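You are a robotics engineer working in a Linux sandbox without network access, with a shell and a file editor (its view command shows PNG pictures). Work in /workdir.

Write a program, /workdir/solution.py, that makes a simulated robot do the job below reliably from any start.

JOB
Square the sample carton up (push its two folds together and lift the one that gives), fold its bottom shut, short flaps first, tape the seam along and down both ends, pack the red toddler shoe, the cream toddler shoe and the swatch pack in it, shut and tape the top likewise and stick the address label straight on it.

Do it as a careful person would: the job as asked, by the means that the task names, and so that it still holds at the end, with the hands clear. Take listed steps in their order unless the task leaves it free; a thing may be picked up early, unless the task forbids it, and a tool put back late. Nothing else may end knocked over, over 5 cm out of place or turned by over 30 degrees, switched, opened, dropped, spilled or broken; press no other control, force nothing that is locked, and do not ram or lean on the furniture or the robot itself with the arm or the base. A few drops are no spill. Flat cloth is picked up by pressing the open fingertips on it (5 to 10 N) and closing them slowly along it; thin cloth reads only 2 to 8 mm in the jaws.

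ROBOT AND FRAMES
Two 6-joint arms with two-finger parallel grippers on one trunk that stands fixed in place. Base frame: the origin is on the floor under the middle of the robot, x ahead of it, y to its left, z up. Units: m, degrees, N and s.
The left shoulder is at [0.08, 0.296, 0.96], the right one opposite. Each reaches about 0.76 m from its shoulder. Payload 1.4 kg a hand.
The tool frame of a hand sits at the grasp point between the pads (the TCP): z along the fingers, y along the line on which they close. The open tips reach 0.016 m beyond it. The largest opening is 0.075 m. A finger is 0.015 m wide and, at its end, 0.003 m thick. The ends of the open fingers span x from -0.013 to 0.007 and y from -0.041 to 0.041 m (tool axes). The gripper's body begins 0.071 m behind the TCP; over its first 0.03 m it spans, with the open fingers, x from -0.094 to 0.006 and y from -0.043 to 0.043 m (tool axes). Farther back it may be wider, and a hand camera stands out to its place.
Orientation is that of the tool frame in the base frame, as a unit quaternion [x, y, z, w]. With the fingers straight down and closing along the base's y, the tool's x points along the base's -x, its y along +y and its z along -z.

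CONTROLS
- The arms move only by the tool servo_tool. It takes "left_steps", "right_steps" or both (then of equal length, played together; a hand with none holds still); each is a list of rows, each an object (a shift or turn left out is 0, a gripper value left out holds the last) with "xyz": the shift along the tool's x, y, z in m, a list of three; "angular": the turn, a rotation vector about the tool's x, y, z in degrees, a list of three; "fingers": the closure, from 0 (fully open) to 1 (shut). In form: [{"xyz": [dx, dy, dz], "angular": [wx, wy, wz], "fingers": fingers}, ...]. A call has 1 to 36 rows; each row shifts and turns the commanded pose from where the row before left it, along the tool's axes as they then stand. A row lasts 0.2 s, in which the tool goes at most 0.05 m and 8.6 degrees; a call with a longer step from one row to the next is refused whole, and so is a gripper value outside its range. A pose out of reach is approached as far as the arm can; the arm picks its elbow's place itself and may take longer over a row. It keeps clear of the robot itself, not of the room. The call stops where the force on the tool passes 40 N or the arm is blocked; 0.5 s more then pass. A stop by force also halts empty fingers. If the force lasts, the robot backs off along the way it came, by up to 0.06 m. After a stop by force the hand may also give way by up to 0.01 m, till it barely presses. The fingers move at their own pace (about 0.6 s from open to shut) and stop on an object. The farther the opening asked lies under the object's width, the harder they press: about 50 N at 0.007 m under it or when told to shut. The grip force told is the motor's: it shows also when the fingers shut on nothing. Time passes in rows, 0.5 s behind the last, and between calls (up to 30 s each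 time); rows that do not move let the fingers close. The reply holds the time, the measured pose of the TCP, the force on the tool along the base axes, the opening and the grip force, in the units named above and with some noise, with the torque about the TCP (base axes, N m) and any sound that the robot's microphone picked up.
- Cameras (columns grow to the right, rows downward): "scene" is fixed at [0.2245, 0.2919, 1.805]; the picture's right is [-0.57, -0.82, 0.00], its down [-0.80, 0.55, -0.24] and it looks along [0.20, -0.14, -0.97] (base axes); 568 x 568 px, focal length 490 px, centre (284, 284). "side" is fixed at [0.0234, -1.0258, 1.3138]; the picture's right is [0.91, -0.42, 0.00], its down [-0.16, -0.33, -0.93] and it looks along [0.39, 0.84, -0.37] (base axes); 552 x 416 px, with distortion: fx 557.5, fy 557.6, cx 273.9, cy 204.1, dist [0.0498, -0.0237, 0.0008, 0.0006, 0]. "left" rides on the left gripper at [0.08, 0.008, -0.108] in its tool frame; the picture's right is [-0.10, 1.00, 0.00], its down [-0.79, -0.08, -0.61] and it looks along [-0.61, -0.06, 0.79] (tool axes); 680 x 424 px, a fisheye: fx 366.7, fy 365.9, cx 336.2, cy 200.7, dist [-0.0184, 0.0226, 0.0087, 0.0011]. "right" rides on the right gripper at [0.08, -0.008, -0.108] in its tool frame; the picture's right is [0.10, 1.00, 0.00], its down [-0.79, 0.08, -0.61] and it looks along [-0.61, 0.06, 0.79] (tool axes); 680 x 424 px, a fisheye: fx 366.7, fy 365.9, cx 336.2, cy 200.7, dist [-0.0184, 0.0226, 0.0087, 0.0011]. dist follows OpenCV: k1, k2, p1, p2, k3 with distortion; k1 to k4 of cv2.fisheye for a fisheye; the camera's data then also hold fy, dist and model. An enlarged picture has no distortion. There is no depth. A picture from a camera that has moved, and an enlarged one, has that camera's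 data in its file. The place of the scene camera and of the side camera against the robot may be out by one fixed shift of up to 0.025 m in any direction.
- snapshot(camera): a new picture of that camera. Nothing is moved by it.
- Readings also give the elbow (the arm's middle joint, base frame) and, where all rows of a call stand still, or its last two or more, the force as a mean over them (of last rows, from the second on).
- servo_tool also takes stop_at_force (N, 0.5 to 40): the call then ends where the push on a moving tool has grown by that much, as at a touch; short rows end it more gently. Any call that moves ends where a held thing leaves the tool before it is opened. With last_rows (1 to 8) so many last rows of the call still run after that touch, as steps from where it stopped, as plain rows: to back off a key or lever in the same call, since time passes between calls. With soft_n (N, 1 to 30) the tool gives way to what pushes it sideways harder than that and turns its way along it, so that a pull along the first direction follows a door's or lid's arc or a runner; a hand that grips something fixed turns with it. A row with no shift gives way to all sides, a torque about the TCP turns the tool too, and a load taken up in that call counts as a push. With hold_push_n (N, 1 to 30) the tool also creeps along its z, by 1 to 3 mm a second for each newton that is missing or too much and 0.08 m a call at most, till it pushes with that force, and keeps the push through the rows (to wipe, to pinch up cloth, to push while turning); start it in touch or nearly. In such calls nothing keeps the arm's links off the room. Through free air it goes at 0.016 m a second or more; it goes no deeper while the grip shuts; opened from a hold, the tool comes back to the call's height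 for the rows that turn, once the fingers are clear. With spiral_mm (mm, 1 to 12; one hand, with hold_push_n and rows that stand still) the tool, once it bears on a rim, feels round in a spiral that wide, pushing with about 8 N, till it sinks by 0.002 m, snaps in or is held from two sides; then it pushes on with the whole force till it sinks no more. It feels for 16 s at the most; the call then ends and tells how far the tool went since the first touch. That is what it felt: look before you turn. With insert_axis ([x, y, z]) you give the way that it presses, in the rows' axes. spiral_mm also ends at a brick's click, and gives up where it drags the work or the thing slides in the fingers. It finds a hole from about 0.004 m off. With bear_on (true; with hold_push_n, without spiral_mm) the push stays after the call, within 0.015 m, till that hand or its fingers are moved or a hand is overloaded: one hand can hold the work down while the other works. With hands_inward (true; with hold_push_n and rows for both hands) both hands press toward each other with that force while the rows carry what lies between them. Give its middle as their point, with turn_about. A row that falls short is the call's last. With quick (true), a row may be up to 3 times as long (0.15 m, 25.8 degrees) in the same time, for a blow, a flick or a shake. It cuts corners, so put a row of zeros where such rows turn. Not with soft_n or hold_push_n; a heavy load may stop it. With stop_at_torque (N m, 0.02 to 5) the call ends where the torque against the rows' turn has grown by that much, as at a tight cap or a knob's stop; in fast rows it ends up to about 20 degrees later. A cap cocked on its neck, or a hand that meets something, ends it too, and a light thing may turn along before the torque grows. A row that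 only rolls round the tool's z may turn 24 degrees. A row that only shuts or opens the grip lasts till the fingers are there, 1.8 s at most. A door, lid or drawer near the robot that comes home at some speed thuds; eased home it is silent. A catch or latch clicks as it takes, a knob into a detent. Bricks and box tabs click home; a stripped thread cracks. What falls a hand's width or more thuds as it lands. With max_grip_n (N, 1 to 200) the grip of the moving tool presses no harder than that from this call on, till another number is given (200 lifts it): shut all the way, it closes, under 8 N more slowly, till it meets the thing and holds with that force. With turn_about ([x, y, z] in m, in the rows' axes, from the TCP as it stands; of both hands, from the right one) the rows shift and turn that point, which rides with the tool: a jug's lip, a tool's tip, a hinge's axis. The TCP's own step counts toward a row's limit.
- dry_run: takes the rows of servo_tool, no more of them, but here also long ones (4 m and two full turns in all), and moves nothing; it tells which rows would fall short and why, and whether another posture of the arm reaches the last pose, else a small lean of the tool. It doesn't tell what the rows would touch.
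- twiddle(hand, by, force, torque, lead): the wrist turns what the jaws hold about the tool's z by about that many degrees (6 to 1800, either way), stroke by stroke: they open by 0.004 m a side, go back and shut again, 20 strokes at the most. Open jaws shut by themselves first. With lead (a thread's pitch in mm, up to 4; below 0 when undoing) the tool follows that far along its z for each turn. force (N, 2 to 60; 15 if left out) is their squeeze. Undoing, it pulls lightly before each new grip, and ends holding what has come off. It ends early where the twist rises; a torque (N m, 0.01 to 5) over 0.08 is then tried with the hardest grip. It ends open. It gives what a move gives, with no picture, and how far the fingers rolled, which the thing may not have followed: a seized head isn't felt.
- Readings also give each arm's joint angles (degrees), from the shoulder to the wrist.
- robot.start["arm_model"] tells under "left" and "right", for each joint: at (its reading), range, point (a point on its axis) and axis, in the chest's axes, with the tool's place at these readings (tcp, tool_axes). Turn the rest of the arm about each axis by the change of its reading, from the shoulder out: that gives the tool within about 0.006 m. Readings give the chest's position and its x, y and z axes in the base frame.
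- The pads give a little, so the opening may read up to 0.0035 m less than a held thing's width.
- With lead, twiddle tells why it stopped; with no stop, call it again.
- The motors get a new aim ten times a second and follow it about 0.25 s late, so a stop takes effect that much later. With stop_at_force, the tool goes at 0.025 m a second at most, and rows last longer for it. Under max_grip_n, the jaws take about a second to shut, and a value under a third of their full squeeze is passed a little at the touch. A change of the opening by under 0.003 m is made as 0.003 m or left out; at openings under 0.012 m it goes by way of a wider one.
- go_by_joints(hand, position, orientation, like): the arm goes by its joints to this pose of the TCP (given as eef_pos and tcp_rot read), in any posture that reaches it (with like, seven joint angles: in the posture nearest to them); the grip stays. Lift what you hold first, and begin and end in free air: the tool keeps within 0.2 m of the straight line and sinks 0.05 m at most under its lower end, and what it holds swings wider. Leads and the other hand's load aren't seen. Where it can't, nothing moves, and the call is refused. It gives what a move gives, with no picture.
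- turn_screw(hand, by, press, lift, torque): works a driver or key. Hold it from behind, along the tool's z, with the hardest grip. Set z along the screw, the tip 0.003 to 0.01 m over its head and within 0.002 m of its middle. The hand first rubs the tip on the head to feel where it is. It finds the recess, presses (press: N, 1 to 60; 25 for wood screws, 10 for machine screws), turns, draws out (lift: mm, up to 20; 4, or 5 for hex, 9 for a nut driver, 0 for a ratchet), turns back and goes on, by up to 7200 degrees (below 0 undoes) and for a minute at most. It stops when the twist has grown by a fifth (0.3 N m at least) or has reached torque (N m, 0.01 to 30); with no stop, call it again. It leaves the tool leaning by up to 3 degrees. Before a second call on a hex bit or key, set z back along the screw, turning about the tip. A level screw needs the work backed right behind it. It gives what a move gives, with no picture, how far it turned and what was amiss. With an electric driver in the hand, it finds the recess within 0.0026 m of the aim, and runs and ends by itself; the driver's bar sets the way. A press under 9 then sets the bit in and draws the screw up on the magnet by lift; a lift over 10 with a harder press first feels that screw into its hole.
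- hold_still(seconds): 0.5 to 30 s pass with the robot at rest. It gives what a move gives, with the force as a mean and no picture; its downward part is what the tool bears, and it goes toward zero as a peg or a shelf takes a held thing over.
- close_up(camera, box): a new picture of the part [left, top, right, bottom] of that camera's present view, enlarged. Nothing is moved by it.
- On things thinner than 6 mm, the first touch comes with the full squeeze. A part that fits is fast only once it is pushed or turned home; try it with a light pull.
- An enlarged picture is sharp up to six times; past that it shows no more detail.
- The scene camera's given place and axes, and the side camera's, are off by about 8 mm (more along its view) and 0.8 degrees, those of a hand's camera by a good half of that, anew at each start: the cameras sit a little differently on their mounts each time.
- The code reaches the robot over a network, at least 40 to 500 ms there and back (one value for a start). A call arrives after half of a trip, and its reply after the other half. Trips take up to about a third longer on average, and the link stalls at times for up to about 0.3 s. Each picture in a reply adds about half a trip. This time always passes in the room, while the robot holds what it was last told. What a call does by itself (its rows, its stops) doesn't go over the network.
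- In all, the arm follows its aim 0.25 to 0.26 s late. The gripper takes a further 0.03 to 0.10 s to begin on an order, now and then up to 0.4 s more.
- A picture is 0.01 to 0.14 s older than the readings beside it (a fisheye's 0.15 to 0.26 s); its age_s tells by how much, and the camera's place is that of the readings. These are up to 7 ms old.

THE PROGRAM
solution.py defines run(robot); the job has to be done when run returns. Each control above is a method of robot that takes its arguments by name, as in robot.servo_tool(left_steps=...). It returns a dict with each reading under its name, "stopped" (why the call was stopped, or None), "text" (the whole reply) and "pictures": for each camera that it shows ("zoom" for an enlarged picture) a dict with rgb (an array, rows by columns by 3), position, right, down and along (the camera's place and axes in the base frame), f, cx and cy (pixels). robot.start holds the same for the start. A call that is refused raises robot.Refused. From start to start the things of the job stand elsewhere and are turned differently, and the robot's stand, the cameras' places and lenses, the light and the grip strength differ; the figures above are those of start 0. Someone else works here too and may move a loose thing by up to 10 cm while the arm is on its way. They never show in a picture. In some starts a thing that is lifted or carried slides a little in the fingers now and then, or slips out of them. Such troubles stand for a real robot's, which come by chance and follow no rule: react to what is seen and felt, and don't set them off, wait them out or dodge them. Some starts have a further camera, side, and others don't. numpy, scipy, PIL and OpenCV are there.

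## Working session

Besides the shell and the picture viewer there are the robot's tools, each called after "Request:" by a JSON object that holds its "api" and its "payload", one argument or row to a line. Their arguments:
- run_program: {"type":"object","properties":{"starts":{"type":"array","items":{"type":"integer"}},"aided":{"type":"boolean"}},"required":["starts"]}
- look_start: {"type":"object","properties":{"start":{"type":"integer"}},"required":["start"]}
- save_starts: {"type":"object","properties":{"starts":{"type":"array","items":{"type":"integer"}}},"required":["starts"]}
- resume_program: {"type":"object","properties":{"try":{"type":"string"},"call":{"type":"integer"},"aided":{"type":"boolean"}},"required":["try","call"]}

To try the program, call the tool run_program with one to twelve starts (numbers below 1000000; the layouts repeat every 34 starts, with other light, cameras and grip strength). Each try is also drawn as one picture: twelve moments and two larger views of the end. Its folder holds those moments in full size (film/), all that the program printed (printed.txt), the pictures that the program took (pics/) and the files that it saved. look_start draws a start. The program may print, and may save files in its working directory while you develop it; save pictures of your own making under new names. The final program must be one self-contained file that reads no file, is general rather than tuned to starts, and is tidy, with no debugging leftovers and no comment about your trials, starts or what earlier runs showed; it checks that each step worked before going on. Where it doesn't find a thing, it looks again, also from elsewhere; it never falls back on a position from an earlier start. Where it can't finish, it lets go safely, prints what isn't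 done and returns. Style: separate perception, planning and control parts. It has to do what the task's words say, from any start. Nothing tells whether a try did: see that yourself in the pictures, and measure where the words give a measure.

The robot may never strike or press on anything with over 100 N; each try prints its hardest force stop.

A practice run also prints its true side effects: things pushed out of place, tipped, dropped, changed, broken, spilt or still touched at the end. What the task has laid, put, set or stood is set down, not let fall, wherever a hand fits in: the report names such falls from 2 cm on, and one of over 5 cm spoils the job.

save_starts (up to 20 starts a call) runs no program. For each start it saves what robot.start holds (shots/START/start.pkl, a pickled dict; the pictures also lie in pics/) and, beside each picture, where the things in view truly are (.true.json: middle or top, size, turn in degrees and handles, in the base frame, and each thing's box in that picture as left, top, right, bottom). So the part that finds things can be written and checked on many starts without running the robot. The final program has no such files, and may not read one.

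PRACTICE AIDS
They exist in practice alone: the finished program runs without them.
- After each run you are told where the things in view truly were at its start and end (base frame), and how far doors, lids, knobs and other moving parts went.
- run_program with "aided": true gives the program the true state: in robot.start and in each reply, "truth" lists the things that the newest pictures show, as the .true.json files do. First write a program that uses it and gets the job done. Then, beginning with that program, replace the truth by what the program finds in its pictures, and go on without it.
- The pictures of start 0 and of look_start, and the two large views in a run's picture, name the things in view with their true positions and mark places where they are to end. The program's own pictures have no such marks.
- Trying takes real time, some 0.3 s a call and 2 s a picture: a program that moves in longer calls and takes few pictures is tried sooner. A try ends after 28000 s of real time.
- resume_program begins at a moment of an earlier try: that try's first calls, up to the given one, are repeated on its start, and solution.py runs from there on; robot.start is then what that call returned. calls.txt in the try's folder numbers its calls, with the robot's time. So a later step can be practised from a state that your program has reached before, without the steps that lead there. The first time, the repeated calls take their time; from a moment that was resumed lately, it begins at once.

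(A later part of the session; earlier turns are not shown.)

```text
truly, at the start (base frame, m): sample carton middle [0.456, -0.044, 0.742], turned -101.0 degrees; toddler shoe middle [0.406, 0.334, 0.762], turned -8.0 degrees; sample carton inside top [0.413, -0.036, 0.828], turned -101.0 degrees; toddler shoe middle [0.682, 0.405, 0.763], turned -156.0 degrees; swatch pack middle [0.449, 0.512, 0.752], turned 17.0 degrees; address label middle [0.491, -0.445, 0.815], turned -73.0 degrees; red tape gun middle [0.484, 0.177, 0.769], turned 10.0 degrees; sample carton right bottom flap middle [0.33, -0.229, 0.745], turned to -0.0 degrees (shut 90.0, open 0.0); label feeder middle [0.516, -0.438, 0.777], turned -73.0 degrees; sample carton right wall middle [0.419, -0.246, 0.745], turned to 2.0 degrees (shut 90.0, open 0.0); sample carton back bottom flap middle [0.333, -0.194, 0.752], turned to 0.0 degrees (shut 90.0, open 0.0); sample carton left bottom flap middle [0.374, 0.007, 0.749], turned to 0.0 degrees (shut 90.0, open 0.0); sample carton back wall middle [0.425, -0.211, 0.752], turned to 178.0 degrees (shut 90.0, open 0.0); sample carton right top flap middle [0.507, -0.262, 0.745], turned to -0.0 degrees (shut 90.0, open 0.0); sample carton front bottom flap middle [0.364, -0.027, 0.742], turned to 0.0 degrees (shut 90.0, open 0.0); sample carton left wall middle [0.463, -0.009, 0.749], turned to 2.0 degrees (shut 90.0, open 0.0)
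truly, at the end (base frame, m): sample carton middle [0.351, -0.133, 0.792], turned 68.0 degrees; toddler shoe middle [0.414, -0.12, 0.768], turned 64.0 degrees; sample carton inside top [0.431, -0.166, 0.748], turned 68.0 degrees; toddler shoe middle [0.476, -0.142, 0.768], turned -113.0 degrees; swatch pack middle [0.401, -0.24, 0.76], turned -112.0 degrees; address label middle [0.396, -0.154, 0.845], turned -24.0 degrees; sample carton left wall middle [0.385, -0.278, 0.792], turned to 89.0 degrees (shut 90.0, open 0.0); cream jar middle [0.306, -0.783, 0.763], turned -92.0 degrees; sample carton left top flap middle [0.401, -0.238, 0.839], turned to 89.9 degrees (shut 90.0, open 0.0); label feeder middle [0.516, -0.438, 0.777], turned -73.0 degrees; buffing brush middle [0.382, -0.821, 0.761], turned -88.0 degrees; cream jar middle [0.304, -0.863, 0.763], turned -92.0 degrees
truly, parts that move: sample carton right bottom flap turns from 90 (shut) to 0 (open) degrees: -0 at the start, -0 to 160.2 on the way, 89.7 at the end; sample carton right wall turns from 90 (shut) to 0 (open) degrees: 2 at the start, 2 to 135 on the way, 89 at the end; sample carton back bottom flap turns from 90 (shut) to 0 (open) degrees: 0 at the start, -5.9 to 90.7 on the way, 90 at the end; sample carton left bottom flap turns from 90 (shut) to 0 (open) degrees: 0 at the start, 0 to 153.3 on the way, 89.7 at the end; sample carton back wall turns from 90 (shut) to 0 (open) degrees: 178 at the start, 45 to 178 on the way, 91 at the end; sample carton right top flap turns from 90 (shut) to 0 (open) degrees: -0 at the start, -0.9 to 107.3 on the way, 89.9 at the end; sample carton front bottom flap turns from 90 (shut) to 0 (open) degrees: 0 at the start, 0 to 90.6 on the way, 90 at the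 end; sample carton left wall turns from 90 (shut) to 0 (open) degrees: 2 at the start, 2 to 135 on the way, 89 at the end
done 1497.2

start 202: the program ran to its end; ended at 1451 s after 546 calls; force stops 0; side effects: none; picture: runs/097_start202/film.png
truly, at the start (base frame, m): toddler shoe middle [0.463, 0.355, 0.762], turned 17.0 degrees; sample carton inside top [0.389, -0.027, 0.828], turned -66.0 degrees; toddler shoe middle [0.309, 0.363, 0.763], turned -65.0 degrees; swatch pack middle [0.423, 0.454, 0.752], turned -6.0 degrees; address label middle [0.488, -0.436, 0.815], turned -47.0 degrees; label feeder middle [0.507, -0.418, 0.777], turned -47.0 degrees; sample carton right bottom flap middle [0.43, -0.233, 0.745], turned to -0.0 degrees (shut 90.0, open 0.0); sample carton back bottom flap middle [0.412, -0.202, 0.752], turned to 0.0 degrees (shut 90.0, open 0.0); sample carton back wall middle [0.498, -0.164, 0.752], turned to 178.0 degrees (shut 90.0, open 0.0); red tape gun middle [0.455, 0.186, 0.769], turned 15.0 degrees
truly, at the end (base frame, m): sample carton middle [0.347, -0.079, 0.792], turned 58.0 degrees; toddler shoe middle [0.413, -0.066, 0.768], turned 58.0 degrees; sample carton inside top [0.421, -0.125, 0.748], turned 58.0 degrees; toddler shoe middle [0.469, -0.106, 0.768], turned -123.0 degrees; swatch pack middle [0.378, -0.193, 0.76], turned -119.0 degrees; address label middle [0.387, -0.102, 0.845], turned -34.0 degrees; sample carton left wall middle [0.357, -0.228, 0.792], turned to 89.6 degrees (shut 90.0, open 0.0); sample carton left top flap middle [0.379, -0.192, 0.839], turned to 89.9 degrees (shut 90.0, open 0.0); label feeder middle [0.507, -0.418, 0.777], turned -47.0 degrees; cream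 jar middle [0.394, -0.797, 0.763], turned -85.0 degrees
truly, parts that move: sample carton right bottom flap turns from 90 (shut) to 0 (open) degrees: -0 at the start, -0 to 161.5 on the way, 89.7 at the end; sample carton back bottom flap turns from 90 (shut) to 0 (open) degrees: 0 at the start, -2.4 to 90.8 on the way, 90 at the end; sample carton back wall turns from 90 (shut) to 0 (open) degrees: 178 at the start, 45 to 178 on the way, 90.4 at the end; sample carton left bottom flap turns from 90 (shut) to 0 (open) degrees: 0 at the start, 0 to 155.1 on the way, 89.7 at the end; sample carton left wall turns from 90 (shut) to 0 (open) degrees: 2 at the start, 2 to 135 on the way, 89.6 at the end; sample carton front bottom flap turns from 90 (shut) to 0 (open) degrees: 0 at the start, 0 to 90.7 on the way, 90 at the end; sample carton left top flap turns from 90 (shut) to 0 (open) degrees: 0 at the start, -3.1 to 114.9 on the way, 89.9 at the end; sample carton front top flap turns from 90 (shut) to 0 (open) degrees: 0 at the start, -10.6 to 90.3 on the way, 90 at the end
Trying again: a long flap stands up again.
done 1451.3

start 203: the program ran to its end; ended at 1440 s after 543 calls; force stops 0; side effects: none; picture: runs/097_start203/film.png
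truly, at the start (base frame, m): toddler shoe middle [0.411, 0.279, 0.762], turned -3.0 degrees; sample carton inside top [0.409, -0.027, 0.828], turned -95.0 degrees; toddler shoe middle [0.394, 0.431, 0.763], turned 3.0 degrees; swatch pack middle [0.647, 0.357, 0.752], turned 126.0 degrees; address label middle [0.384, -0.416, 0.815], turned -95.0 degrees; label feeder middle [0.41, -0.418, 0.777], turned -95.0 degrees; sample carton left bottom flap middle [0.367, 0.012, 0.749], turned to 0.0 degrees (shut 90.0, open 0.0); sample carton right bottom flap middle [0.345, -0.227, 0.745], turned to -0.0 degrees (shut 90.0, open 0.0); red tape gun middle [0.484, 0.156, 0.769], turned 5.0 degrees; sample carton front bottom flap middle [0.36, -0.022, 0.742], turned to 0.0 degrees (shut 90.0, open 0.0); sample carton back bottom flap middle [0.345, -0.192, 0.752], turned to 0.0 degrees (shut 90.0, open 0.0); sample carton right wall middle [0.435, -0.235, 0.745], turned to 2.0 degrees (shut 90.0, open 0.0); sample carton left wall middle [0.456, 0.004, 0.749], turned to 2.0 degrees (shut 90.0, open 0.0); sample carton back wall middle [0.438, -0.2, 0.752], turned to 178.0 degrees (shut 90.0, open 0.0); sample carton left top flap middle [0.546, -0.004, 0.749], turned to 0.0 degrees (shut 90.0, open 0.0); sample carton back top flap middle [0.532, -0.208, 0.752], turned to 0.0 degrees (shut 90.0, open 0.0)
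truly, at the end (base frame, m): sample carton middle [0.344, -0.092, 0.792], turned 56.0 degrees; toddler shoe middle [0.406, -0.088, 0.768], turned 54.0 degrees; sample carton inside top [0.416, -0.14, 0.748], turned 56.0 degrees; toddler shoe middle [0.46, -0.124, 0.769], turned 55.0 degrees; swatch pack middle [0.375, -0.2, 0.76], turned 62.0 degrees; address label middle [0.39, -0.108, 0.845], turned -34.0 degrees; label feeder middle [0.409, -0.418, 0.777], turned -95.0 degrees; sample carton left wall middle [0.35, -0.241, 0.792], turned to 89.1 degrees (shut 90.0, open 0.0); cream jar middle [0.252, -0.801, 0.763], turned -95.0 degrees; sample carton left top flap middle [0.373, -0.205, 0.839], turned to 89.9 degrees (shut 90.0, open 0.0); buffing brush middle [0.325, -0.843, 0.761], turned -91.0 degrees
truly, parts that move: sample carton left bottom flap turns from 90 (shut) to 0 (open) degrees: 0 at the start, 0 to 153.1 on the way, 89.7 at the end; sample carton right bottom flap turns from 90 (shut) to 0 (open) degrees: -0 at the start, -0 to 166.1 on the way, 89.7 at the end; sample carton front bottom flap turns from 90 (shut) to 0 (open) degrees: 0 at the start, 0 to 90.7 on the way, 90 at the end; sample carton back bottom flap turns from 90 (shut) to 0 (open) degrees: 0 at the start, -5.2 to 90.8 on the way, 90 at the end; sample carton right wall turns from 90 (shut) to 0 (open) degrees: 2 at the start, 2 to 135 on the way, 89.1 at the end; sample carton left wall turns from 90 (shut) to 0 (open) degrees: 2 at the start, 2 to 135 on the way, 89.1 at the end; sample carton back wall turns from 90 (shut) to 0 (open) degrees: 178 at the start, 45 to 178 on the way, 90.9 at the end; sample carton left top flap turns from 90 (shut) to 0 (open) degrees: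 0 at the start, -3.6 to 115.6 on the way, 89.9 at the end
done 1440.2

start 204: the program ran to its end; ended at 1908 s after 722 calls; force stops 0; side effects: none; picture: runs/097_start204/film.png
truly, at the start (base frame, m): sample carton middle [0.499, 0.073, 0.742], turned -84.0 degrees; toddler shoe middle [0.398, 0.37, 0.762], turned 8.0 degrees; sample carton inside top [0.455, 0.069, 0.828], turned -84.0 degrees; toddler shoe middle [0.404, 0.509, 0.763], turned 98.0 degrees; swatch pack middle [0.49, 0.474, 0.752], turned -108.0 degrees; address label middle [0.504, -0.318, 0.815], turned -84.0 degrees; sample carton back bottom flap middle [0.423, -0.105, 0.752], turned to 0.0 degrees (shut 90.0, open 0.0); sample carton front bottom flap middle [0.406, 0.064, 0.742], turned to 0.0 degrees (shut 90.0, open 0.0); sample carton right bottom flap middle [0.43, -0.14, 0.745], turned to -0.0 degrees (shut 90.0, open 0.0); red tape gun middle [0.494, 0.263, 0.769], turned 16.0 degrees; sample carton left bottom flap middle [0.406, 0.099, 0.749], turned to 0.0 degrees (shut 90.0, open 0.0); sample carton back wall middle [0.516, -0.096, 0.752], turned to 178.0 degrees (shut 90.0, open 0.0); sample carton right wall middle [0.52, -0.131, 0.745], turned to 2.0 degrees (shut 90.0, open 0.0); sample carton left wall middle [0.495, 0.108, 0.749], turned to 2.0 degrees (shut 90.0, open 0.0); sample carton back top flap middle [0.61, -0.086, 0.752], turned to 0.0 degrees (shut 90.0, open 0.0); sample carton left top flap middle [0.585, 0.117, 0.749], turned to 0.0 degrees (shut 90.0, open 0.0)
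truly, at the end (base frame, m): sample carton middle [0.4, -0.009, 0.792], turned 71.0 degrees; toddler shoe middle [0.459, 0.01, 0.768], turned 69.0 degrees; sample carton inside top [0.482, -0.036, 0.748], turned 71.0 degrees; toddler shoe middle [0.521, -0.008, 0.768], turned -108.0 degrees; swatch pack middle [0.466, -0.113, 0.76], turned 74.0 degrees; address label middle [0.444, -0.015, 0.845], turned -24.0 degrees; cream jar middle [0.448, -0.721, 0.763], turned -84.0 degrees
truly, parts that move: sample carton back bottom flap turns from 90 (shut) to 0 (open) degrees: 0 at the start, -5.7 to 90.5 on the way, 90 at the end; sample carton front bottom flap turns from 90 (shut) to 0 (open) degrees: 0 at the start, 0 to 90.6 on the way, 90 at the end; sample carton right bottom flap turns from 90 (shut) to 0 (open) degrees: -0 at the start, -0 to 161.7 on the way, 89.7 at the end; sample carton left bottom flap turns from 90 (shut) to 0 (open) degrees: 0 at the start, 0 to 153.1 on the way, 89.7 at the end; sample carton back wall turns from 90 (shut) to 0 (open) degrees: 178 at the start, 45 to 178 on the way, 92.3 at the end; sample carton right wall turns from 90 (shut) to 0 (open) degrees: 2 at the start, 2 to 135 on the way, 87.7 at the end; sample carton left wall turns from 90 (shut) to 0 (open) degrees: 2 at the start, 2 to 135 on the way, 87.7 at the end; sample carton back top flap turns from 90 (shut) to 0 (open) degrees: 0 at the start, -22.8 to 90.3 on the way, 90.2 at the end
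Trying again: a long flap stands up again.
Trying again: a long flap stands up again.
Trying again: the roller has left the carton.
Trying again: a flap does not go down.
done 1907.7

start 205: the program ran to its end; ended at 1584 s after 527 calls; force stops 0; side effects: none; picture: runs/097_start205/film.png
truly, at the start (base frame, m): toddler shoe middle [0.366, 0.262, 0.762], turned -2.0 degrees; sample carton inside top [0.425, -0.1, 0.828], turned -112.0 degrees; toddler shoe middle [0.345, 0.365, 0.763], turned 159.0 degrees; swatch pack middle [0.547, 0.306, 0.752], turned -155.0 degrees; address label middle [0.267, -0.503, 0.815], turned -83.0 degrees; red tape gun middle [0.432, 0.109, 0.769], turned 4.0 degrees; sample carton back bottom flap middle [0.316, -0.239, 0.752], turned to 0.0 degrees (shut 90.0, open 0.0); sample carton left bottom flap middle [0.396, -0.051, 0.749], turned to 0.0 degrees (shut 90.0, open 0.0); sample carton front bottom flap middle [0.379, -0.082, 0.742], turned to 0.0 degrees (shut 90.0, open 0.0); sample carton right bottom flap middle [0.306, -0.273, 0.745], turned to -0.0 degrees (shut 90.0, open 0.0); sample carton back wall middle [0.403, -0.274, 0.752], turned to 178.0 degrees (shut 90.0, open 0.0); sample carton right wall middle [0.39, -0.307, 0.745], turned to 2.0 degrees (shut 90.0, open 0.0); sample carton left wall middle [0.479, -0.084, 0.749], turned to 2.0 degrees (shut 90.0, open 0.0); sample carton back top flap middle [0.49, -0.309, 0.752], turned to 0.0 degrees (shut 90.0, open 0.0); sample carton right top flap middle [0.473, -0.341, 0.745], turned to -0.0 degrees (shut 90.0, open 0.0); sample carton front top flap middle [0.553, -0.152, 0.742], turned to 0.0 degrees (shut 90.0, open 0.0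)
truly, at the end (base frame, m): sample carton middle [0.318, -0.112, 0.792], turned 53.0 degrees; toddler shoe middle [0.384, -0.108, 0.768], turned 54.0 degrees; sample carton inside top [0.387, -0.164, 0.748], turned 53.0 degrees; toddler shoe middle [0.43, -0.153, 0.768], turned -128.0 degrees; swatch pack middle [0.346, -0.227, 0.76], turned 55.0 degrees; address label middle [0.356, -0.136, 0.845], turned -31.0 degrees; label feeder middle [0.293, -0.5, 0.777], turned -83.0 degrees; sample carton left wall middle [0.316, -0.259, 0.792], turned to 87.9 degrees (shut 90.0, open 0.0); sample carton left top flap middle [0.34, -0.224, 0.839], turned to 89.9 degrees (shut 90.0, open 0.0); cream jar middle [0.191, -0.845, 0.763], turned -96.0 degrees; sample carton left bottom flap middle [0.34, -0.224, 0.745], turned to 89.7 degrees (shut 90.0, open 0.0)
truly, parts that move: sample carton back bottom flap turns from 90 (shut) to 0 (open) degrees: 0 at the start, -4.9 to 90.6 on the way, 90 at the end; sample carton left bottom flap turns from 90 (shut) to 0 (open) degrees: 0 at the start, 0 to 155.9 on the way, 89.7 at the end; sample carton front bottom flap turns from 90 (shut) to 0 (open) degrees: 0 at the start, 0 to 90.5 on the way, 90 at the end; sample carton right bottom flap turns from 90 (shut) to 0 (open) degrees: -0 at the start, -0 to 164.2 on the way, 89.7 at the end; sample carton back wall turns from 90 (shut) to 0 (open) degrees: 178 at the start, 45 to 178 on the way, 92.1 at the end; sample carton right wall turns from 90 (shut) to 0 (open) degrees: 2 at the start, 2 to 135 on the way, 87.9 at the end; sample carton left wall turns from 90 (shut) to 0 (open) degrees: 2 at the start, 2 to 135 on the way, 87.9 at the end; sample carton back top flap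 turns from 90 (shut) to 0 (open) degrees: 0 at the start, -1.4 to 90.3 on the way, 90.2 at the end
done 1583.5
```

```bash
cd /workdir; grep -h "BEGIN" runs/097_start*/trace.txt | python3 -c "
import sys,re,numpy as np
print(sorted(round(max(np.linalg.norm([int(x) for x in m.split()]) for m in re.findall(r' [lr]\[([-\d ]+)\]',l))) for l in sys.stdin))"; grep -v "pic \|settle" runs/097_start204/trace.txt | grep -B2 '!! Trying again: a flap' | cut -c1-140; grep -v "pic \|settle" runs/097_start198/trace.txt | grep -B5 -A3 '!! Trying again: the aim' | cut -c1-140;  grep -c "BAD" runs/097_start*/trace.txt | cut -d: -f2 | tr '\n' ' '; for s in 196 198 199 200 202 204; do echo $s $(grep '===\|!!' runs/097_start$s/trace.txt | grep -B1 'flap [sd]' | grep === | cut -c5-7); done
```

```text
[8, 8, 8, 9, 9, 9, 10, 10, 10, 10, 10, 11, 12, 12, 14, 15, 15, 17, 18, 18, 20, 21, 21, 21, 21, 38]
492 1284s come.push_flaps.fold     l[0 1 -1] r[1 -3 7] c[439 30 792] h-72 t89 w87 b:89,89,-,- t:1,0,0,5  
494 1288s push_flaps.fold.BEGIN    l[16 -31 5]f1 r[-17 34 2]f1 c[440 27 792] h-72 t89 w87 b:89,89,90,- t:2,2,0,5  
!! Trying again: a flap does not go down.
291  776s come.handle              l[0 1 0] r[-1 -1 -4] c[444 -73 792] h122 t89 w88 b:92,95,90,90 t:0,0,-,-  
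294  781s handle.SQUEEZE           l[-2 0 -3]f7 r[6 0 10]f7 c[446 -75 792] h121 t89 w88 b:91,95,90,90 t:0,0,1,-  
295  784s handle.WORK              l[-7 1 -5]f7 r[3 8 5]f7 c[446 -73 794] h139 t89 w88 b:91,95,90,90 t:2,1,1,-  
296  785s handle.EASE              l[-1 -5 2] r[-1 4 0] c[446 -70 792] h140 t89 w88 b:91,94,90,90 t:1,1,1,-  
298  787s handle.GO                l[0 0 0] r[0 0 0] c[446 -70 792] h140 t89 w88 b:91,94,90,90 t:1,1,1,-  
!! Trying again: the aim is out of reach.
300  790s draw_back.let_go.turn_round l[0 0 0] r[0 0 0] c[446 -70 792] h140 t89 w88 b:91,94,90,90 t:1,1,1,-  
301  797s follow.travel.stand_aside l[-1 0 -2] r[1 0 0] b:-,-,-,- t:-,-,-,-  
   SEE carton 0.3s [454 -71] -40.1   
0 0 0 1 0 0 0 0 0 0 0 3 196 13
198 4 f
199 13
200 4 f
202 4 f
204 4 f 12
```

```bash
cd /workdir && grep -h "BAD" runs/097_start*/trace.txt | cut -c1-120; cat src/[a-e]_*.py > solution.py && python3 -m py_compile solution.py && diff -rq src bak/src_c22a; (cd an && python3 lint.py); grep -c "harness\|truth" solution.py; tail -14 solution.py
```

```text
   SEE carton 1.8s [415 -16] -90.0 err [4 14] -0.4 shear -7 BAD
   SEE cream shoe [363 361] 158.4 err [18 -4] -0.6  BAD
   SEE carton 0.7s [401 -137] -94.9 err [14 -2] -0.1  BAD
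   SEE cream shoe [362 361] 158.7 err [17 -4] -0.3  BAD
Counter({130: 69, 140: 12, 150: 1}) 2931
0


def run(robot):
    job = Job(robot)
    steps = job.steps()
    for done, (_, step) in enumerate(steps):
        try:
            step()
        except (Trouble, robot.Refused) as trouble:
            with suppress(Trouble, robot.Refused):
                job.let_go()
            print(f'Stopped: {trouble}. Not done: {", ".join(name for name, _ in steps[done:])}.')
            return
    print('The carton is packed, taped and labelled.')
```

Request:
{"api": "run_program", "payload": {
  "starts": [206,207,208,209,210,211,212,213,214,215,216,217]
}}

```text
start 206: the program ran to its end; ended at 1466 s after 534 calls; force stops 0; side effects: none; picture: runs/098_start206/film.png
truly, at the start (base frame, m): sample carton middle [0.451, -0.072, 0.742], turned -89.0 degrees; toddler shoe middle [0.448, 0.265, 0.762], turned -1.0 degrees; sample carton inside top [0.406, -0.073, 0.828], turned -89.0 degrees; toddler shoe middle [0.413, 0.405, 0.763], turned 123.0 degrees; swatch pack middle [0.65, 0.285, 0.752], turned -148.0 degrees; address label middle [0.405, -0.438, 0.815], turned -103.0 degrees; sample carton left bottom flap middle [0.361, -0.038, 0.749], turned to 0.0 degrees (shut 90.0, open 0.0); sample carton front bottom flap middle [0.357, -0.073, 0.742], turned to 0.0 degrees (shut 90.0, open 0.0); sample carton left wall middle [0.451, -0.037, 0.749], turned to 2.0 degrees (shut 90.0, open 0.0); sample carton back bottom flap middle [0.359, -0.243, 0.752], turned to 0.0 degrees (shut 90.0, open 0.0); sample carton right bottom flap middle [0.363, -0.278, 0.745], turned to -0.0 degrees (shut 90.0, open 0.0); sample carton back wall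 middle [0.452, -0.242, 0.752], turned to 178.0 degrees (shut 90.0, open 0.0); sample carton left top flap middle [0.541, -0.036, 0.749], turned to 0.0 degrees (shut 90.0, open 0.0); sample carton front top flap middle [0.545, -0.071, 0.742], turned to 0.0 degrees (shut 90.0, open 0.0); sample carton back top flap middle [0.546, -0.241, 0.752], turned to 0.0 degrees (shut 90.0, open 0.0); red tape gun middle [0.511, 0.14, 0.769], turned 8.0 degrees
truly, at the end (base frame, m): sample carton middle [0.373, -0.08, 0.792], turned 61.0 degrees; toddler shoe middle [0.436, -0.07, 0.768], turned 57.0 degrees; sample carton inside top [0.449, -0.122, 0.748], turned 61.0 degrees; toddler shoe middle [0.493, -0.102, 0.768], turned -120.0 degrees; swatch pack middle [0.418, -0.191, 0.76], turned 61.0 degrees; address label middle [0.413, -0.109, 0.845], turned -27.0 degrees; label feeder middle [0.431, -0.444, 0.777], turned -102.0 degrees; sample carton left wall middle [0.39, -0.229, 0.792], turned to 90.3 degrees (shut 90.0, open 0.0); cream jar middle [0.336, -0.829, 0.763], turned -92.0 degrees; sample carton left top flap middle [0.411, -0.192, 0.839], turned to 89.9 degrees (shut 90.0, open 0.0)
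truly, parts that move: sample carton left bottom flap turns from 90 (shut) to 0 (open) degrees: 0 at the start, 0 to 158.1 on the way, 89.7 at the end; sample carton front bottom flap turns from 90 (shut) to 0 (open) degrees: 0 at the start, 0 to 90.8 on the way, 90 at the end; sample carton left wall turns from 90 (shut) to 0 (open) degrees: 2 at the start, 2 to 135 on the way, 90.3 at the end; sample carton back bottom flap turns from 90 (shut) to 0 (open) degrees: 0 at the start, -5.1 to 90.6 on the way, 90 at the end; sample carton right bottom flap turns from 90 (shut) to 0 (open) degrees: -0 at the start, -0 to 162.8 on the way, 89.7 at the end; sample carton back wall turns from 90 (shut) to 0 (open) degrees: 178 at the start, 45 to 178 on the way, 89.7 at the end; sample carton left top flap turns from 90 (shut) to 0 (open) degrees: 0 at the start, -1 to 114.5 on the way, 89.9 at the end; sample carton front top flap turns from 90 (shut) to 0 (open) degrees: 0 at the start, -1 to 90.3 on the way, 90.1 at the end
The carton is packed, taped and labelled.

start 207: the program ran to its end; ended at 1623 s after 565 calls; force stops 0; side effects: none; picture: runs/098_start207/film.png
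truly, at the start (base frame, m): toddler shoe middle [0.345, 0.248, 0.762], turned -1.0 degrees; sample carton inside top [0.494, -0.042, 0.828], turned -179.0 degrees; toddler shoe middle [0.402, 0.392, 0.763], turned -99.0 degrees; swatch pack middle [0.49, 0.267, 0.752], turned -94.0 degrees; address label middle [0.343, -0.448, 0.815], turned -93.0 degrees; red tape gun middle [0.423, 0.127, 0.769], turned 7.0 degrees; label feeder middle [0.369, -0.45, 0.777], turned -93.0 degrees; sample carton back bottom flap middle [0.324, 0.005, 0.752], turned to 0.0 degrees (shut 90.0, open 0.0); sample carton right bottom flap middle [0.289, 0.001, 0.745], turned to -0.0 degrees (shut 90.0, open 0.0); sample carton front bottom flap middle [0.494, 0.007, 0.742], turned to 0.0 degrees (shut 90.0, open 0.0); sample carton left bottom flap middle [0.529, 0.004, 0.749], turned to 0.0 degrees (shut 90.0, open 0.0); sample carton back wall middle [0.325, -0.088, 0.752], turned to 178.0 degrees (shut 90.0, open 0.0); sample carton back top flap middle [0.326, -0.182, 0.752], turned to 0.0 degrees (shut 90.0, open 0.0); sample carton right top flap middle [0.291, -0.179, 0.745], turned to -0.0 degrees (shut 90.0, open 0.0); sample carton left wall middle [0.53, -0.086, 0.749], turned to 2.0 degrees (shut 90.0, open 0.0); sample carton front top flap middle [0.496, -0.18, 0.742], turned to 0.0 degrees (shut 90.0, open 0.0)
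truly, at the end (base frame, m): sample carton middle [0.318, -0.115, 0.792], turned 54.0 degrees; toddler shoe middle [0.388, -0.111, 0.768], turned 54.0 degrees; sample carton inside top [0.388, -0.165, 0.748], turned 54.0 degrees; toddler shoe middle [0.431, -0.161, 0.768], turned -128.0 degrees; swatch pack middle [0.336, -0.227, 0.76], turned 59.0 degrees; address label middle [0.358, -0.139, 0.845], turned -34.0 degrees; label feeder middle [0.369, -0.45, 0.777], turned -93.0 degrees; sample carton left wall middle [0.317, -0.265, 0.792], turned to 90.1 degrees (shut 90.0, open 0.0); sample carton left top flap middle [0.343, -0.23, 0.839], turned to 89.9 degrees (shut 90.0, open 0.0); cream jar middle [0.225, -0.838, 0.763], turned -93.0 degrees; sample carton left bottom flap middle [0.343, -0.23, 0.745], turned to 89.7 degrees (shut 90.0, open 0.0); sample carton back top flap middle [0.424, -0.191, 0.843], turned to 90.2 degrees (shut 90.0, open 0.0)
truly, parts that move: sample carton back bottom flap turns from 90 (shut) to 0 (open) degrees: 0 at the start, -4.5 to 90.8 on the way, 90 at the end; sample carton right bottom flap turns from 90 (shut) to 0 (open) degrees: -0 at the start, -0 to 158.6 on the way, 89.7 at the end; sample carton front bottom flap turns from 90 (shut) to 0 (open) degrees: 0 at the start, 0 to 90.9 on the way, 90 at the end; sample carton left bottom flap turns from 90 (shut) to 0 (open) degrees: 0 at the start, 0 to 163.3 on the way, 89.7 at the end; sample carton back wall turns from 90 (shut) to 0 (open) degrees: 178 at the start, 45 to 178 on the way, 89.9 at the end; sample carton back top flap turns from 90 (shut) to 0 (open) degrees: 0 at the start, -1.5 to 90.3 on the way, 90.2 at the end; sample carton right top flap turns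 from 90 (shut) to 0 (open) degrees: -0 at the start, -1.1 to 111.2 on the way, 89.9 at the end; sample carton left wall turns from 90 (shut) to 0 (open) degrees: 2 at the start, 2 to 135 on the way, 90.1 at the end
Trying again: the cream shoe is held too near its end.
The carton is packed, taped and labelled.

start 208: the program ran to its end; ended at 515 s after 168 calls; force stops 0; side effects: none; picture: runs/098_start208/film.png
truly, at the start (base frame, m): toddler shoe middle [0.532, 0.359, 0.762], turned -160.0 degrees; sample carton inside top [0.463, 0.017, 0.828], turned -83.0 degrees; toddler shoe middle [0.543, 0.508, 0.763], turned 174.0 degrees; swatch pack middle [0.674, 0.367, 0.752], turned -167.0 degrees; address label middle [0.589, -0.348, 0.815], turned -106.0 degrees; sample carton front bottom flap middle [0.414, 0.011, 0.742], turned to 0.0 degrees (shut 90.0, open 0.0); sample carton left bottom flap middle [0.413, 0.046, 0.749], turned to 0.0 degrees (shut 90.0, open 0.0); sample carton back bottom flap middle [0.435, -0.158, 0.752], turned to 0.0 degrees (shut 90.0, open 0.0); sample carton right bottom flap middle [0.443, -0.192, 0.745], turned to -0.0 degrees (shut 90.0, open 0.0); sample carton left wall middle [0.503, 0.057, 0.749], turned to 2.0 degrees (shut 90.0, open 0.0); sample carton back wall middle [0.528, -0.146, 0.752], turned to 178.0 degrees (shut 90.0, open 0.0); sample carton right wall middle [0.533, -0.181, 0.745], turned to 2.0 degrees (shut 90.0, open 0.0); sample carton left top flap middle [0.592, 0.068, 0.749], turned to 0.0 degrees (shut 90.0, open 0.0); sample carton front top flap middle [0.6, 0.034, 0.742], turned to 0.0 degrees (shut 90.0, open 0.0); sample carton back top flap middle [0.621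, -0.135, 0.752], turned to 0.0 degrees (shut 90.0, open 0.0)
truly, at the end (base frame, m): sample carton middle [0.509, 0.06, 0.77], turned -122.0 degrees; toddler shoe middle [0.532, 0.359, 0.762], turned -161.0 degrees; sample carton inside top [0.437, 0.106, 0.817], turned -122.0 degrees; toddler shoe middle [0.543, 0.508, 0.763], turned 174.0 degrees; swatch pack middle [0.674, 0.367, 0.752], turned -167.0 degrees; address label middle [0.589, -0.348, 0.815], turned -106.0 degrees; cream jar middle [0.403, -0.76, 0.763], turned -92.0 degrees
truly, parts that move: sample carton front bottom flap turns from 90 (shut) to 0 (open) degrees: 0 at the start, -0.2 to 60.5 on the way, 34.1 at the end; sample carton left bottom flap turns from 90 (shut) to 0 (open) degrees: 0 at the start, 0 to 151.4 on the way, 89.2 at the end; sample carton back bottom flap turns from 90 (shut) to 0 (open) degrees: 0 at the start, -6.2 to 35.7 on the way, 26.6 at the end; sample carton right bottom flap turns from 90 (shut) to 0 (open) degrees: -0 at the start, -0 to 163.9 on the way, 96.6 at the end; sample carton left wall turns from 90 (shut) to 0 (open) degrees: 2 at the start, 2 to 135 on the way, 87.7 at the end; sample carton back wall turns from 90 (shut) to 0 (open) degrees: 178 at the start, 45 to 178 on the way, 92.3 at the end; sample carton right wall turns from 90 (shut) to 0 (open) degrees: 2 at the start, 2 to 135 on the way, 87.7 at the end; sample carton left top flap turns from 90 (shut) to 0 (open) degrees: 0 at the start, 0 to 0 on the way, -0 at the end
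Trying again: a flap does not go down.
Trying again: a flap does not go down.
Trying again: a flap does not go down.
Trying again: the carton is not as it should be.
Trying again: the carton is not as it should be.
Stopped: the carton is not as it should be. Not done: fold the long bottom flaps, tape the bottom, lay the carton down, stand it on its bottom, pack the swatch pack, turn the free end to the right, pack the red shoe, pack the cream shoe, fold the short top flaps, fold the long top flaps, tape the top, stick the label on, press the label down.

start 209: the program ran to its end; ended at 1433 s after 540 calls; force stops 0; side effects: none; picture: runs/098_start209/film.png
truly, at the start (base frame, m): toddler shoe middle [0.396, 0.424, 0.762], turned 2.0 degrees; sample carton inside top [0.439, -0.04, 0.828], turned -91.0 degrees; toddler shoe middle [0.384, 0.321, 0.763], turned 11.0 degrees; swatch pack middle [0.578, 0.352, 0.752], turned 60.0 degrees; address label middle [0.439, -0.43, 0.815], turned -91.0 degrees; label feeder middle [0.464, -0.431, 0.777], turned -91.0 degrees; sample carton right bottom flap middle [0.388, -0.244, 0.745], turned to -0.0 degrees (shut 90.0, open 0.0); sample carton back bottom flap middle [0.385, -0.208, 0.752], turned to 0.0 degrees (shut 90.0, open 0.0); sample carton back wall middle [0.479, -0.211, 0.752], turned to 178.0 degrees (shut 90.0, open 0.0)
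truly, at the end (base frame, m): sample carton middle [0.373, -0.077, 0.792], turned 65.0 degrees; toddler shoe middle [0.433, -0.069, 0.768], turned 62.0 degrees; sample carton inside top [0.452, -0.114, 0.748], turned 65.0 degrees; toddler shoe middle [0.492, -0.096, 0.769], turned 62.0 degrees; swatch pack middle [0.421, -0.187, 0.76], turned -112.0 degrees; address label middle [0.416, -0.094, 0.845], turned -25.0 degrees; label feeder middle [0.465, -0.431, 0.777], turned -91.0 degrees; cream jar middle [0.332, -0.822, 0.763], turned -91.0 degrees; sample carton left wall middle [0.401, -0.224, 0.792], turned to 89.4 degrees (shut 90.0, open 0.0)
truly, parts that move: sample carton right bottom flap turns from 90 (shut) to 0 (open) degrees: -0 at the start, -0 to 161 on the way, 89.7 at the end; sample carton back bottom flap turns from 90 (shut) to 0 (open) degrees: 0 at the start, -7.1 to 90.7 on the way, 90 at the end; sample carton back wall turns from 90 (shut) to 0 (open) degrees: 178 at the start, 45 to 178 on the way, 90.6 at the end; sample carton left bottom flap turns from 90 (shut) to 0 (open) degrees: 0 at the start, 0 to 156.3 on the way, 89.7 at the end; sample carton front bottom flap turns from 90 (shut) to 0 (open) degrees: 0 at the start, 0 to 90.8 on the way, 90 at the end; sample carton left wall turns from 90 (shut) to 0 (open) degrees: 2 at the start, 2 to 135 on the way, 89.4 at the end; sample carton back top flap turns from 90 (shut) to 0 (open) degrees: 0 at the start, -0.7 to 90.3 on the way, 90.2 at the end; sample carton left top flap turns from 90 (shut) to 0 (open) degrees: 0 at the start, -1.8 to 115.4 on the way, 89.9 at the end
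Trying again: what the fingers held has left them.
The carton is packed, taped and labelled.

start 210: the program ran to its end; ended at 1656 s after 535 calls; force stops 0; side effects: none; picture: runs/098_start210/film.png
truly, at the start (base frame, m): sample carton middle [0.331, -0.027, 0.742], turned -90.0 degrees; toddler shoe middle [0.427, 0.28, 0.762], turned -4.0 degrees; sample carton inside top [0.286, -0.027, 0.828], turned -90.0 degrees; toddler shoe middle [0.474, 0.439, 0.763], turned 127.0 degrees; swatch pack middle [0.31, 0.474, 0.752], turned -150.0 degrees; address label middle [0.423, -0.44, 0.815], turned -57.0 degrees; red tape gun middle [0.409, 0.151, 0.769], turned 9.0 degrees; sample carton left bottom flap middle [0.241, 0.008, 0.749], turned to 0.0 degrees (shut 90.0, open 0.0); sample carton front bottom flap middle [0.237, -0.027, 0.742], turned to 0.0 degrees (shut 90.0, open 0.0); sample carton left wall middle [0.331, 0.009, 0.749], turned to 2.0 degrees (shut 90.0, open 0.0); sample carton left top flap middle [0.42, 0.009, 0.749], turned to 0.0 degrees (shut 90.0, open 0.0); sample carton front top flap middle [0.424, -0.026, 0.742], turned to 0.0 degrees (shut 90.0, open 0.0); sample carton back bottom flap middle [0.237, -0.197, 0.752], turned to 0.0 degrees (shut 90.0, open 0.0); sample carton back wall middle [0.331, -0.196, 0.752], turned to 178.0 degrees (shut 90.0, open 0.0); sample carton right bottom flap middle [0.241, -0.232, 0.745], turned to -0.0 degrees (shut 90.0, open 0.0); sample carton right wall middle [0.331, -0.232, 0.745], turned to 2.0 degrees (shut 90.0, open 0.0)
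truly, at the end (base frame, m): sample carton middle [0.329, -0.092, 0.792], turned 56.0 degrees; toddler shoe middle [0.392, -0.091, 0.768], turned 50.0 degrees; sample carton inside top [0.401, -0.141, 0.748], turned 56.0 degrees; toddler shoe middle [0.448, -0.132, 0.768], turned -124.0 degrees; swatch pack middle [0.355, -0.201, 0.76], turned 56.0 degrees; address label middle [0.374, -0.107, 0.845], turned -35.0 degrees; label feeder middle [0.445, -0.426, 0.777], turned -57.0 degrees; sample carton left wall middle [0.331, -0.243, 0.792], turned to 91.0 degrees (shut 90.0, open 0.0); sample carton left top flap middle [0.356, -0.208, 0.839], turned to 89.9 degrees (shut 90.0, open 0.0); cream jar middle [0.289, -0.813, 0.763], turned -88.0 degrees
truly, parts that move: sample carton left bottom flap turns from 90 (shut) to 0 (open) degrees: 0 at the start, 0 to 159.2 on the way, 89.7 at the end; sample carton front bottom flap turns from 90 (shut) to 0 (open) degrees: 0 at the start, -1.5 to 90.7 on the way, 90 at the end; sample carton left wall turns from 90 (shut) to 0 (open) degrees: 2 at the start, 2 to 135 on the way, 91 at the end; sample carton left top flap turns from 90 (shut) to 0 (open) degrees: 0 at the start, -2.3 to 115.4 on the way, 89.9 at the end; sample carton front top flap turns from 90 (shut) to 0 (open) degrees: 0 at the start, 0 to 90.3 on the way, 90 at the end; sample carton back bottom flap turns from 90 (shut) to 0 (open) degrees: 0 at the start, -16 to 90.6 on the way, 90 at the end; sample carton back wall turns from 90 (shut) to 0 (open) degrees: 178 at the start, 45 to 178 on the way, 89 at the end; sample carton right bottom flap turns from 90 (shut) to 0 (open) degrees: -0 at the start, -0 to 165.1 on the way, 89.7 at the end
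The carton is packed, taped and labelled.

start 211: the program ran to its end; ended at 1532 s after 556 calls; force stops 0; side effects: none; picture: runs/098_start211/film.png
truly, at the start (base frame, m): sample carton middle [0.449, 0.058, 0.742], turned -84.0 degrees; toddler shoe middle [0.395, 0.512, 0.762], turned -162.0 degrees; sample carton inside top [0.405, 0.054, 0.828], turned -84.0 degrees; toddler shoe middle [0.423, 0.388, 0.763], turned -142.0 degrees; swatch pack middle [0.622, 0.432, 0.752], turned -39.0 degrees; address label middle [0.586, -0.396, 0.815], turned -77.0 degrees; sample carton front bottom flap middle [0.356, 0.049, 0.742], turned to 0.0 degrees (shut 90.0, open 0.0); sample carton left bottom flap middle [0.356, 0.084, 0.749], turned to 0.0 degrees (shut 90.0, open 0.0); sample carton back bottom flap middle [0.373, -0.12, 0.752], turned to 0.0 degrees (shut 90.0, open 0.0); sample carton right bottom flap middle [0.38, -0.155, 0.745], turned to -0.0 degrees (shut 90.0, open 0.0); red tape gun middle [0.495, 0.225, 0.769], turned 16.0 degrees; sample carton left wall middle [0.446, 0.093, 0.749], turned to 2.0 degrees (shut 90.0, open 0.0); sample carton back wall middle [0.466, -0.111, 0.752], turned to 178.0 degrees (shut 90.0, open 0.0); sample carton left top flap middle [0.535, 0.102, 0.749], turned to 0.0 degrees (shut 90.0, open 0.0); sample carton front top flap middle [0.543, 0.068, 0.742], turned to 0.0 degrees (shut 90.0, open 0.0); sample carton back top flap middle [0.559, -0.101, 0.752], turned to 0.0 degrees (shut 90.0, open 0.0)
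truly, at the end (base frame, m): sample carton middle [0.38, -0.074, 0.792], turned 61.0 degrees; toddler shoe middle [0.45, -0.064, 0.768], turned -123.0 degrees; sample carton inside top [0.456, -0.116, 0.748], turned 61.0 degrees; toddler shoe middle [0.5, -0.098, 0.768], turned -123.0 degrees; swatch pack middle [0.423, -0.184, 0.76], turned -117.0 degrees; address label middle [0.423, -0.103, 0.845], turned -29.0 degrees; sample carton left wall middle [0.399, -0.222, 0.792], turned to 88.9 degrees (shut 90.0, open 0.0); cream jar middle [0.427, -0.767, 0.763], turned -85.0 degrees
truly, parts that move: sample carton front bottom flap turns from 90 (shut) to 0 (open) degrees: 0 at the start, 0 to 90.6 on the way, 90 at the end; sample carton left bottom flap turns from 90 (shut) to 0 (open) degrees: 0 at the start, 0 to 155.1 on the way, 89.7 at the end; sample carton back bottom flap turns from 90 (shut) to 0 (open) degrees: 0 at the start, -4.5 to 90.6 on the way, 90 at the end; sample carton right bottom flap turns from 90 (shut) to 0 (open) degrees: -0 at the start, -0 to 159.6 on the way, 89.7 at the end; sample carton left wall turns from 90 (shut) to 0 (open) degrees: 2 at the start, 2 to 135 on the way, 88.9 at the end; sample carton back wall turns from 90 (shut) to 0 (open) degrees: 178 at the start, 45 to 178 on the way, 91.1 at the end; sample carton left top flap turns from 90 (shut) to 0 (open) degrees: 0 at the start, -1.2 to 108.1 on the way, 89.9 at the end; sample carton front top flap turns from 90 (shut) to 0 (open) degrees: 0 at the start, 0 to 90.3 on the way, 90 at the end
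The carton is packed, taped and labelled.

start 212: the program ran to its end; ended at 1549 s after 520 calls; force stops 0; side effects: none; picture: runs/098_start212/film.png
truly, at the start (base frame, m): toddler shoe middle [0.318, 0.348, 0.762], turned 1.0 degrees; sample carton inside top [0.34, 0.043, 0.828], turned -91.0 degrees; toddler shoe middle [0.535, 0.468, 0.763], turned -95.0 degrees; swatch pack middle [0.447, 0.458, 0.752], turned -164.0 degrees; address label middle [0.345, -0.347, 0.815], turned -91.0 degrees; label feeder middle [0.371, -0.347, 0.777], turned -91.0 degrees; sample carton right bottom flap middle [0.292, -0.161, 0.745], turned to -0.0 degrees (shut 90.0, open 0.0); sample carton right wall middle [0.382, -0.163, 0.745], turned to 2.0 degrees (shut 90.0, open 0.0); sample carton back bottom flap middle [0.289, -0.126, 0.752], turned to 0.0 degrees (shut 90.0, open 0.0); sample carton back wall middle [0.383, -0.127, 0.752], turned to 178.0 degrees (shut 90.0, open 0.0); sample carton back top flap middle [0.476, -0.128, 0.752], turned to 0.0 degrees (shut 90.0, open 0.0); cream jar middle [0.244, -0.741, 0.763], turned -91.0 degrees; buffing brush middle [0.321, -0.777, 0.761], turned -87.0 degrees
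truly, at the end (base frame, m): sample carton middle [0.41, -0.098, 0.792], turned 90.0 degrees; toddler shoe middle [0.467, -0.058, 0.768], turned 86.0 degrees; sample carton inside top [0.497, -0.098, 0.748], turned 90.0 degrees; toddler shoe middle [0.534, -0.059, 0.768], turned -90.0 degrees; swatch pack middle [0.492, -0.171, 0.76], turned 91.0 degrees; address label middle [0.448, -0.087, 0.845], turned 1.0 degrees; cream jar middle [0.244, -0.741, 0.763], turned -91.0 degrees; label feeder middle [0.371, -0.347, 0.777], turned -91.0 degrees; buffing brush middle [0.321, -0.777, 0.761], turned -87.0 degrees; cream jar middle [0.243, -0.821, 0.763], turned -91.0 degrees
truly, parts that move: sample carton right bottom flap turns from 90 (shut) to 0 (open) degrees: -0 at the start, -0 to 166.5 on the way, 89.7 at the end; sample carton right wall turns from 90 (shut) to 0 (open) degrees: 2 at the start, 2 to 135 on the way, 90.2 at the end; sample carton back bottom flap turns from 90 (shut) to 0 (open) degrees: 0 at the start, -4.4 to 90.7 on the way, 90 at the end; sample carton back wall turns from 90 (shut) to 0 (open) degrees: 178 at the start, 45 to 178 on the way, 89.8 at the end; sample carton back top flap turns from 90 (shut) to 0 (open) degrees: 0 at the start, -1.5 to 90.3 on the way, 90.1 at the end; sample carton left bottom flap turns from 90 (shut) to 0 (open) degrees: 0 at the start, 0 to 152.6 on the way, 89.7 at the end; sample carton front bottom flap turns from 90 (shut) to 0 (open) degrees: 0 at the start, 0 to 90.8 on the way, 90 at the end; sample carton left wall turns from 90 (shut) to 0 (open) degrees: 2 at the start, 2 to 135 on the way, 90.2 at the end
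The carton is packed, taped and labelled.

start 213: the program ran to its end; ended at 1642 s after 593 calls; force stops 0; side effects: none; picture: runs/098_start213/film.png
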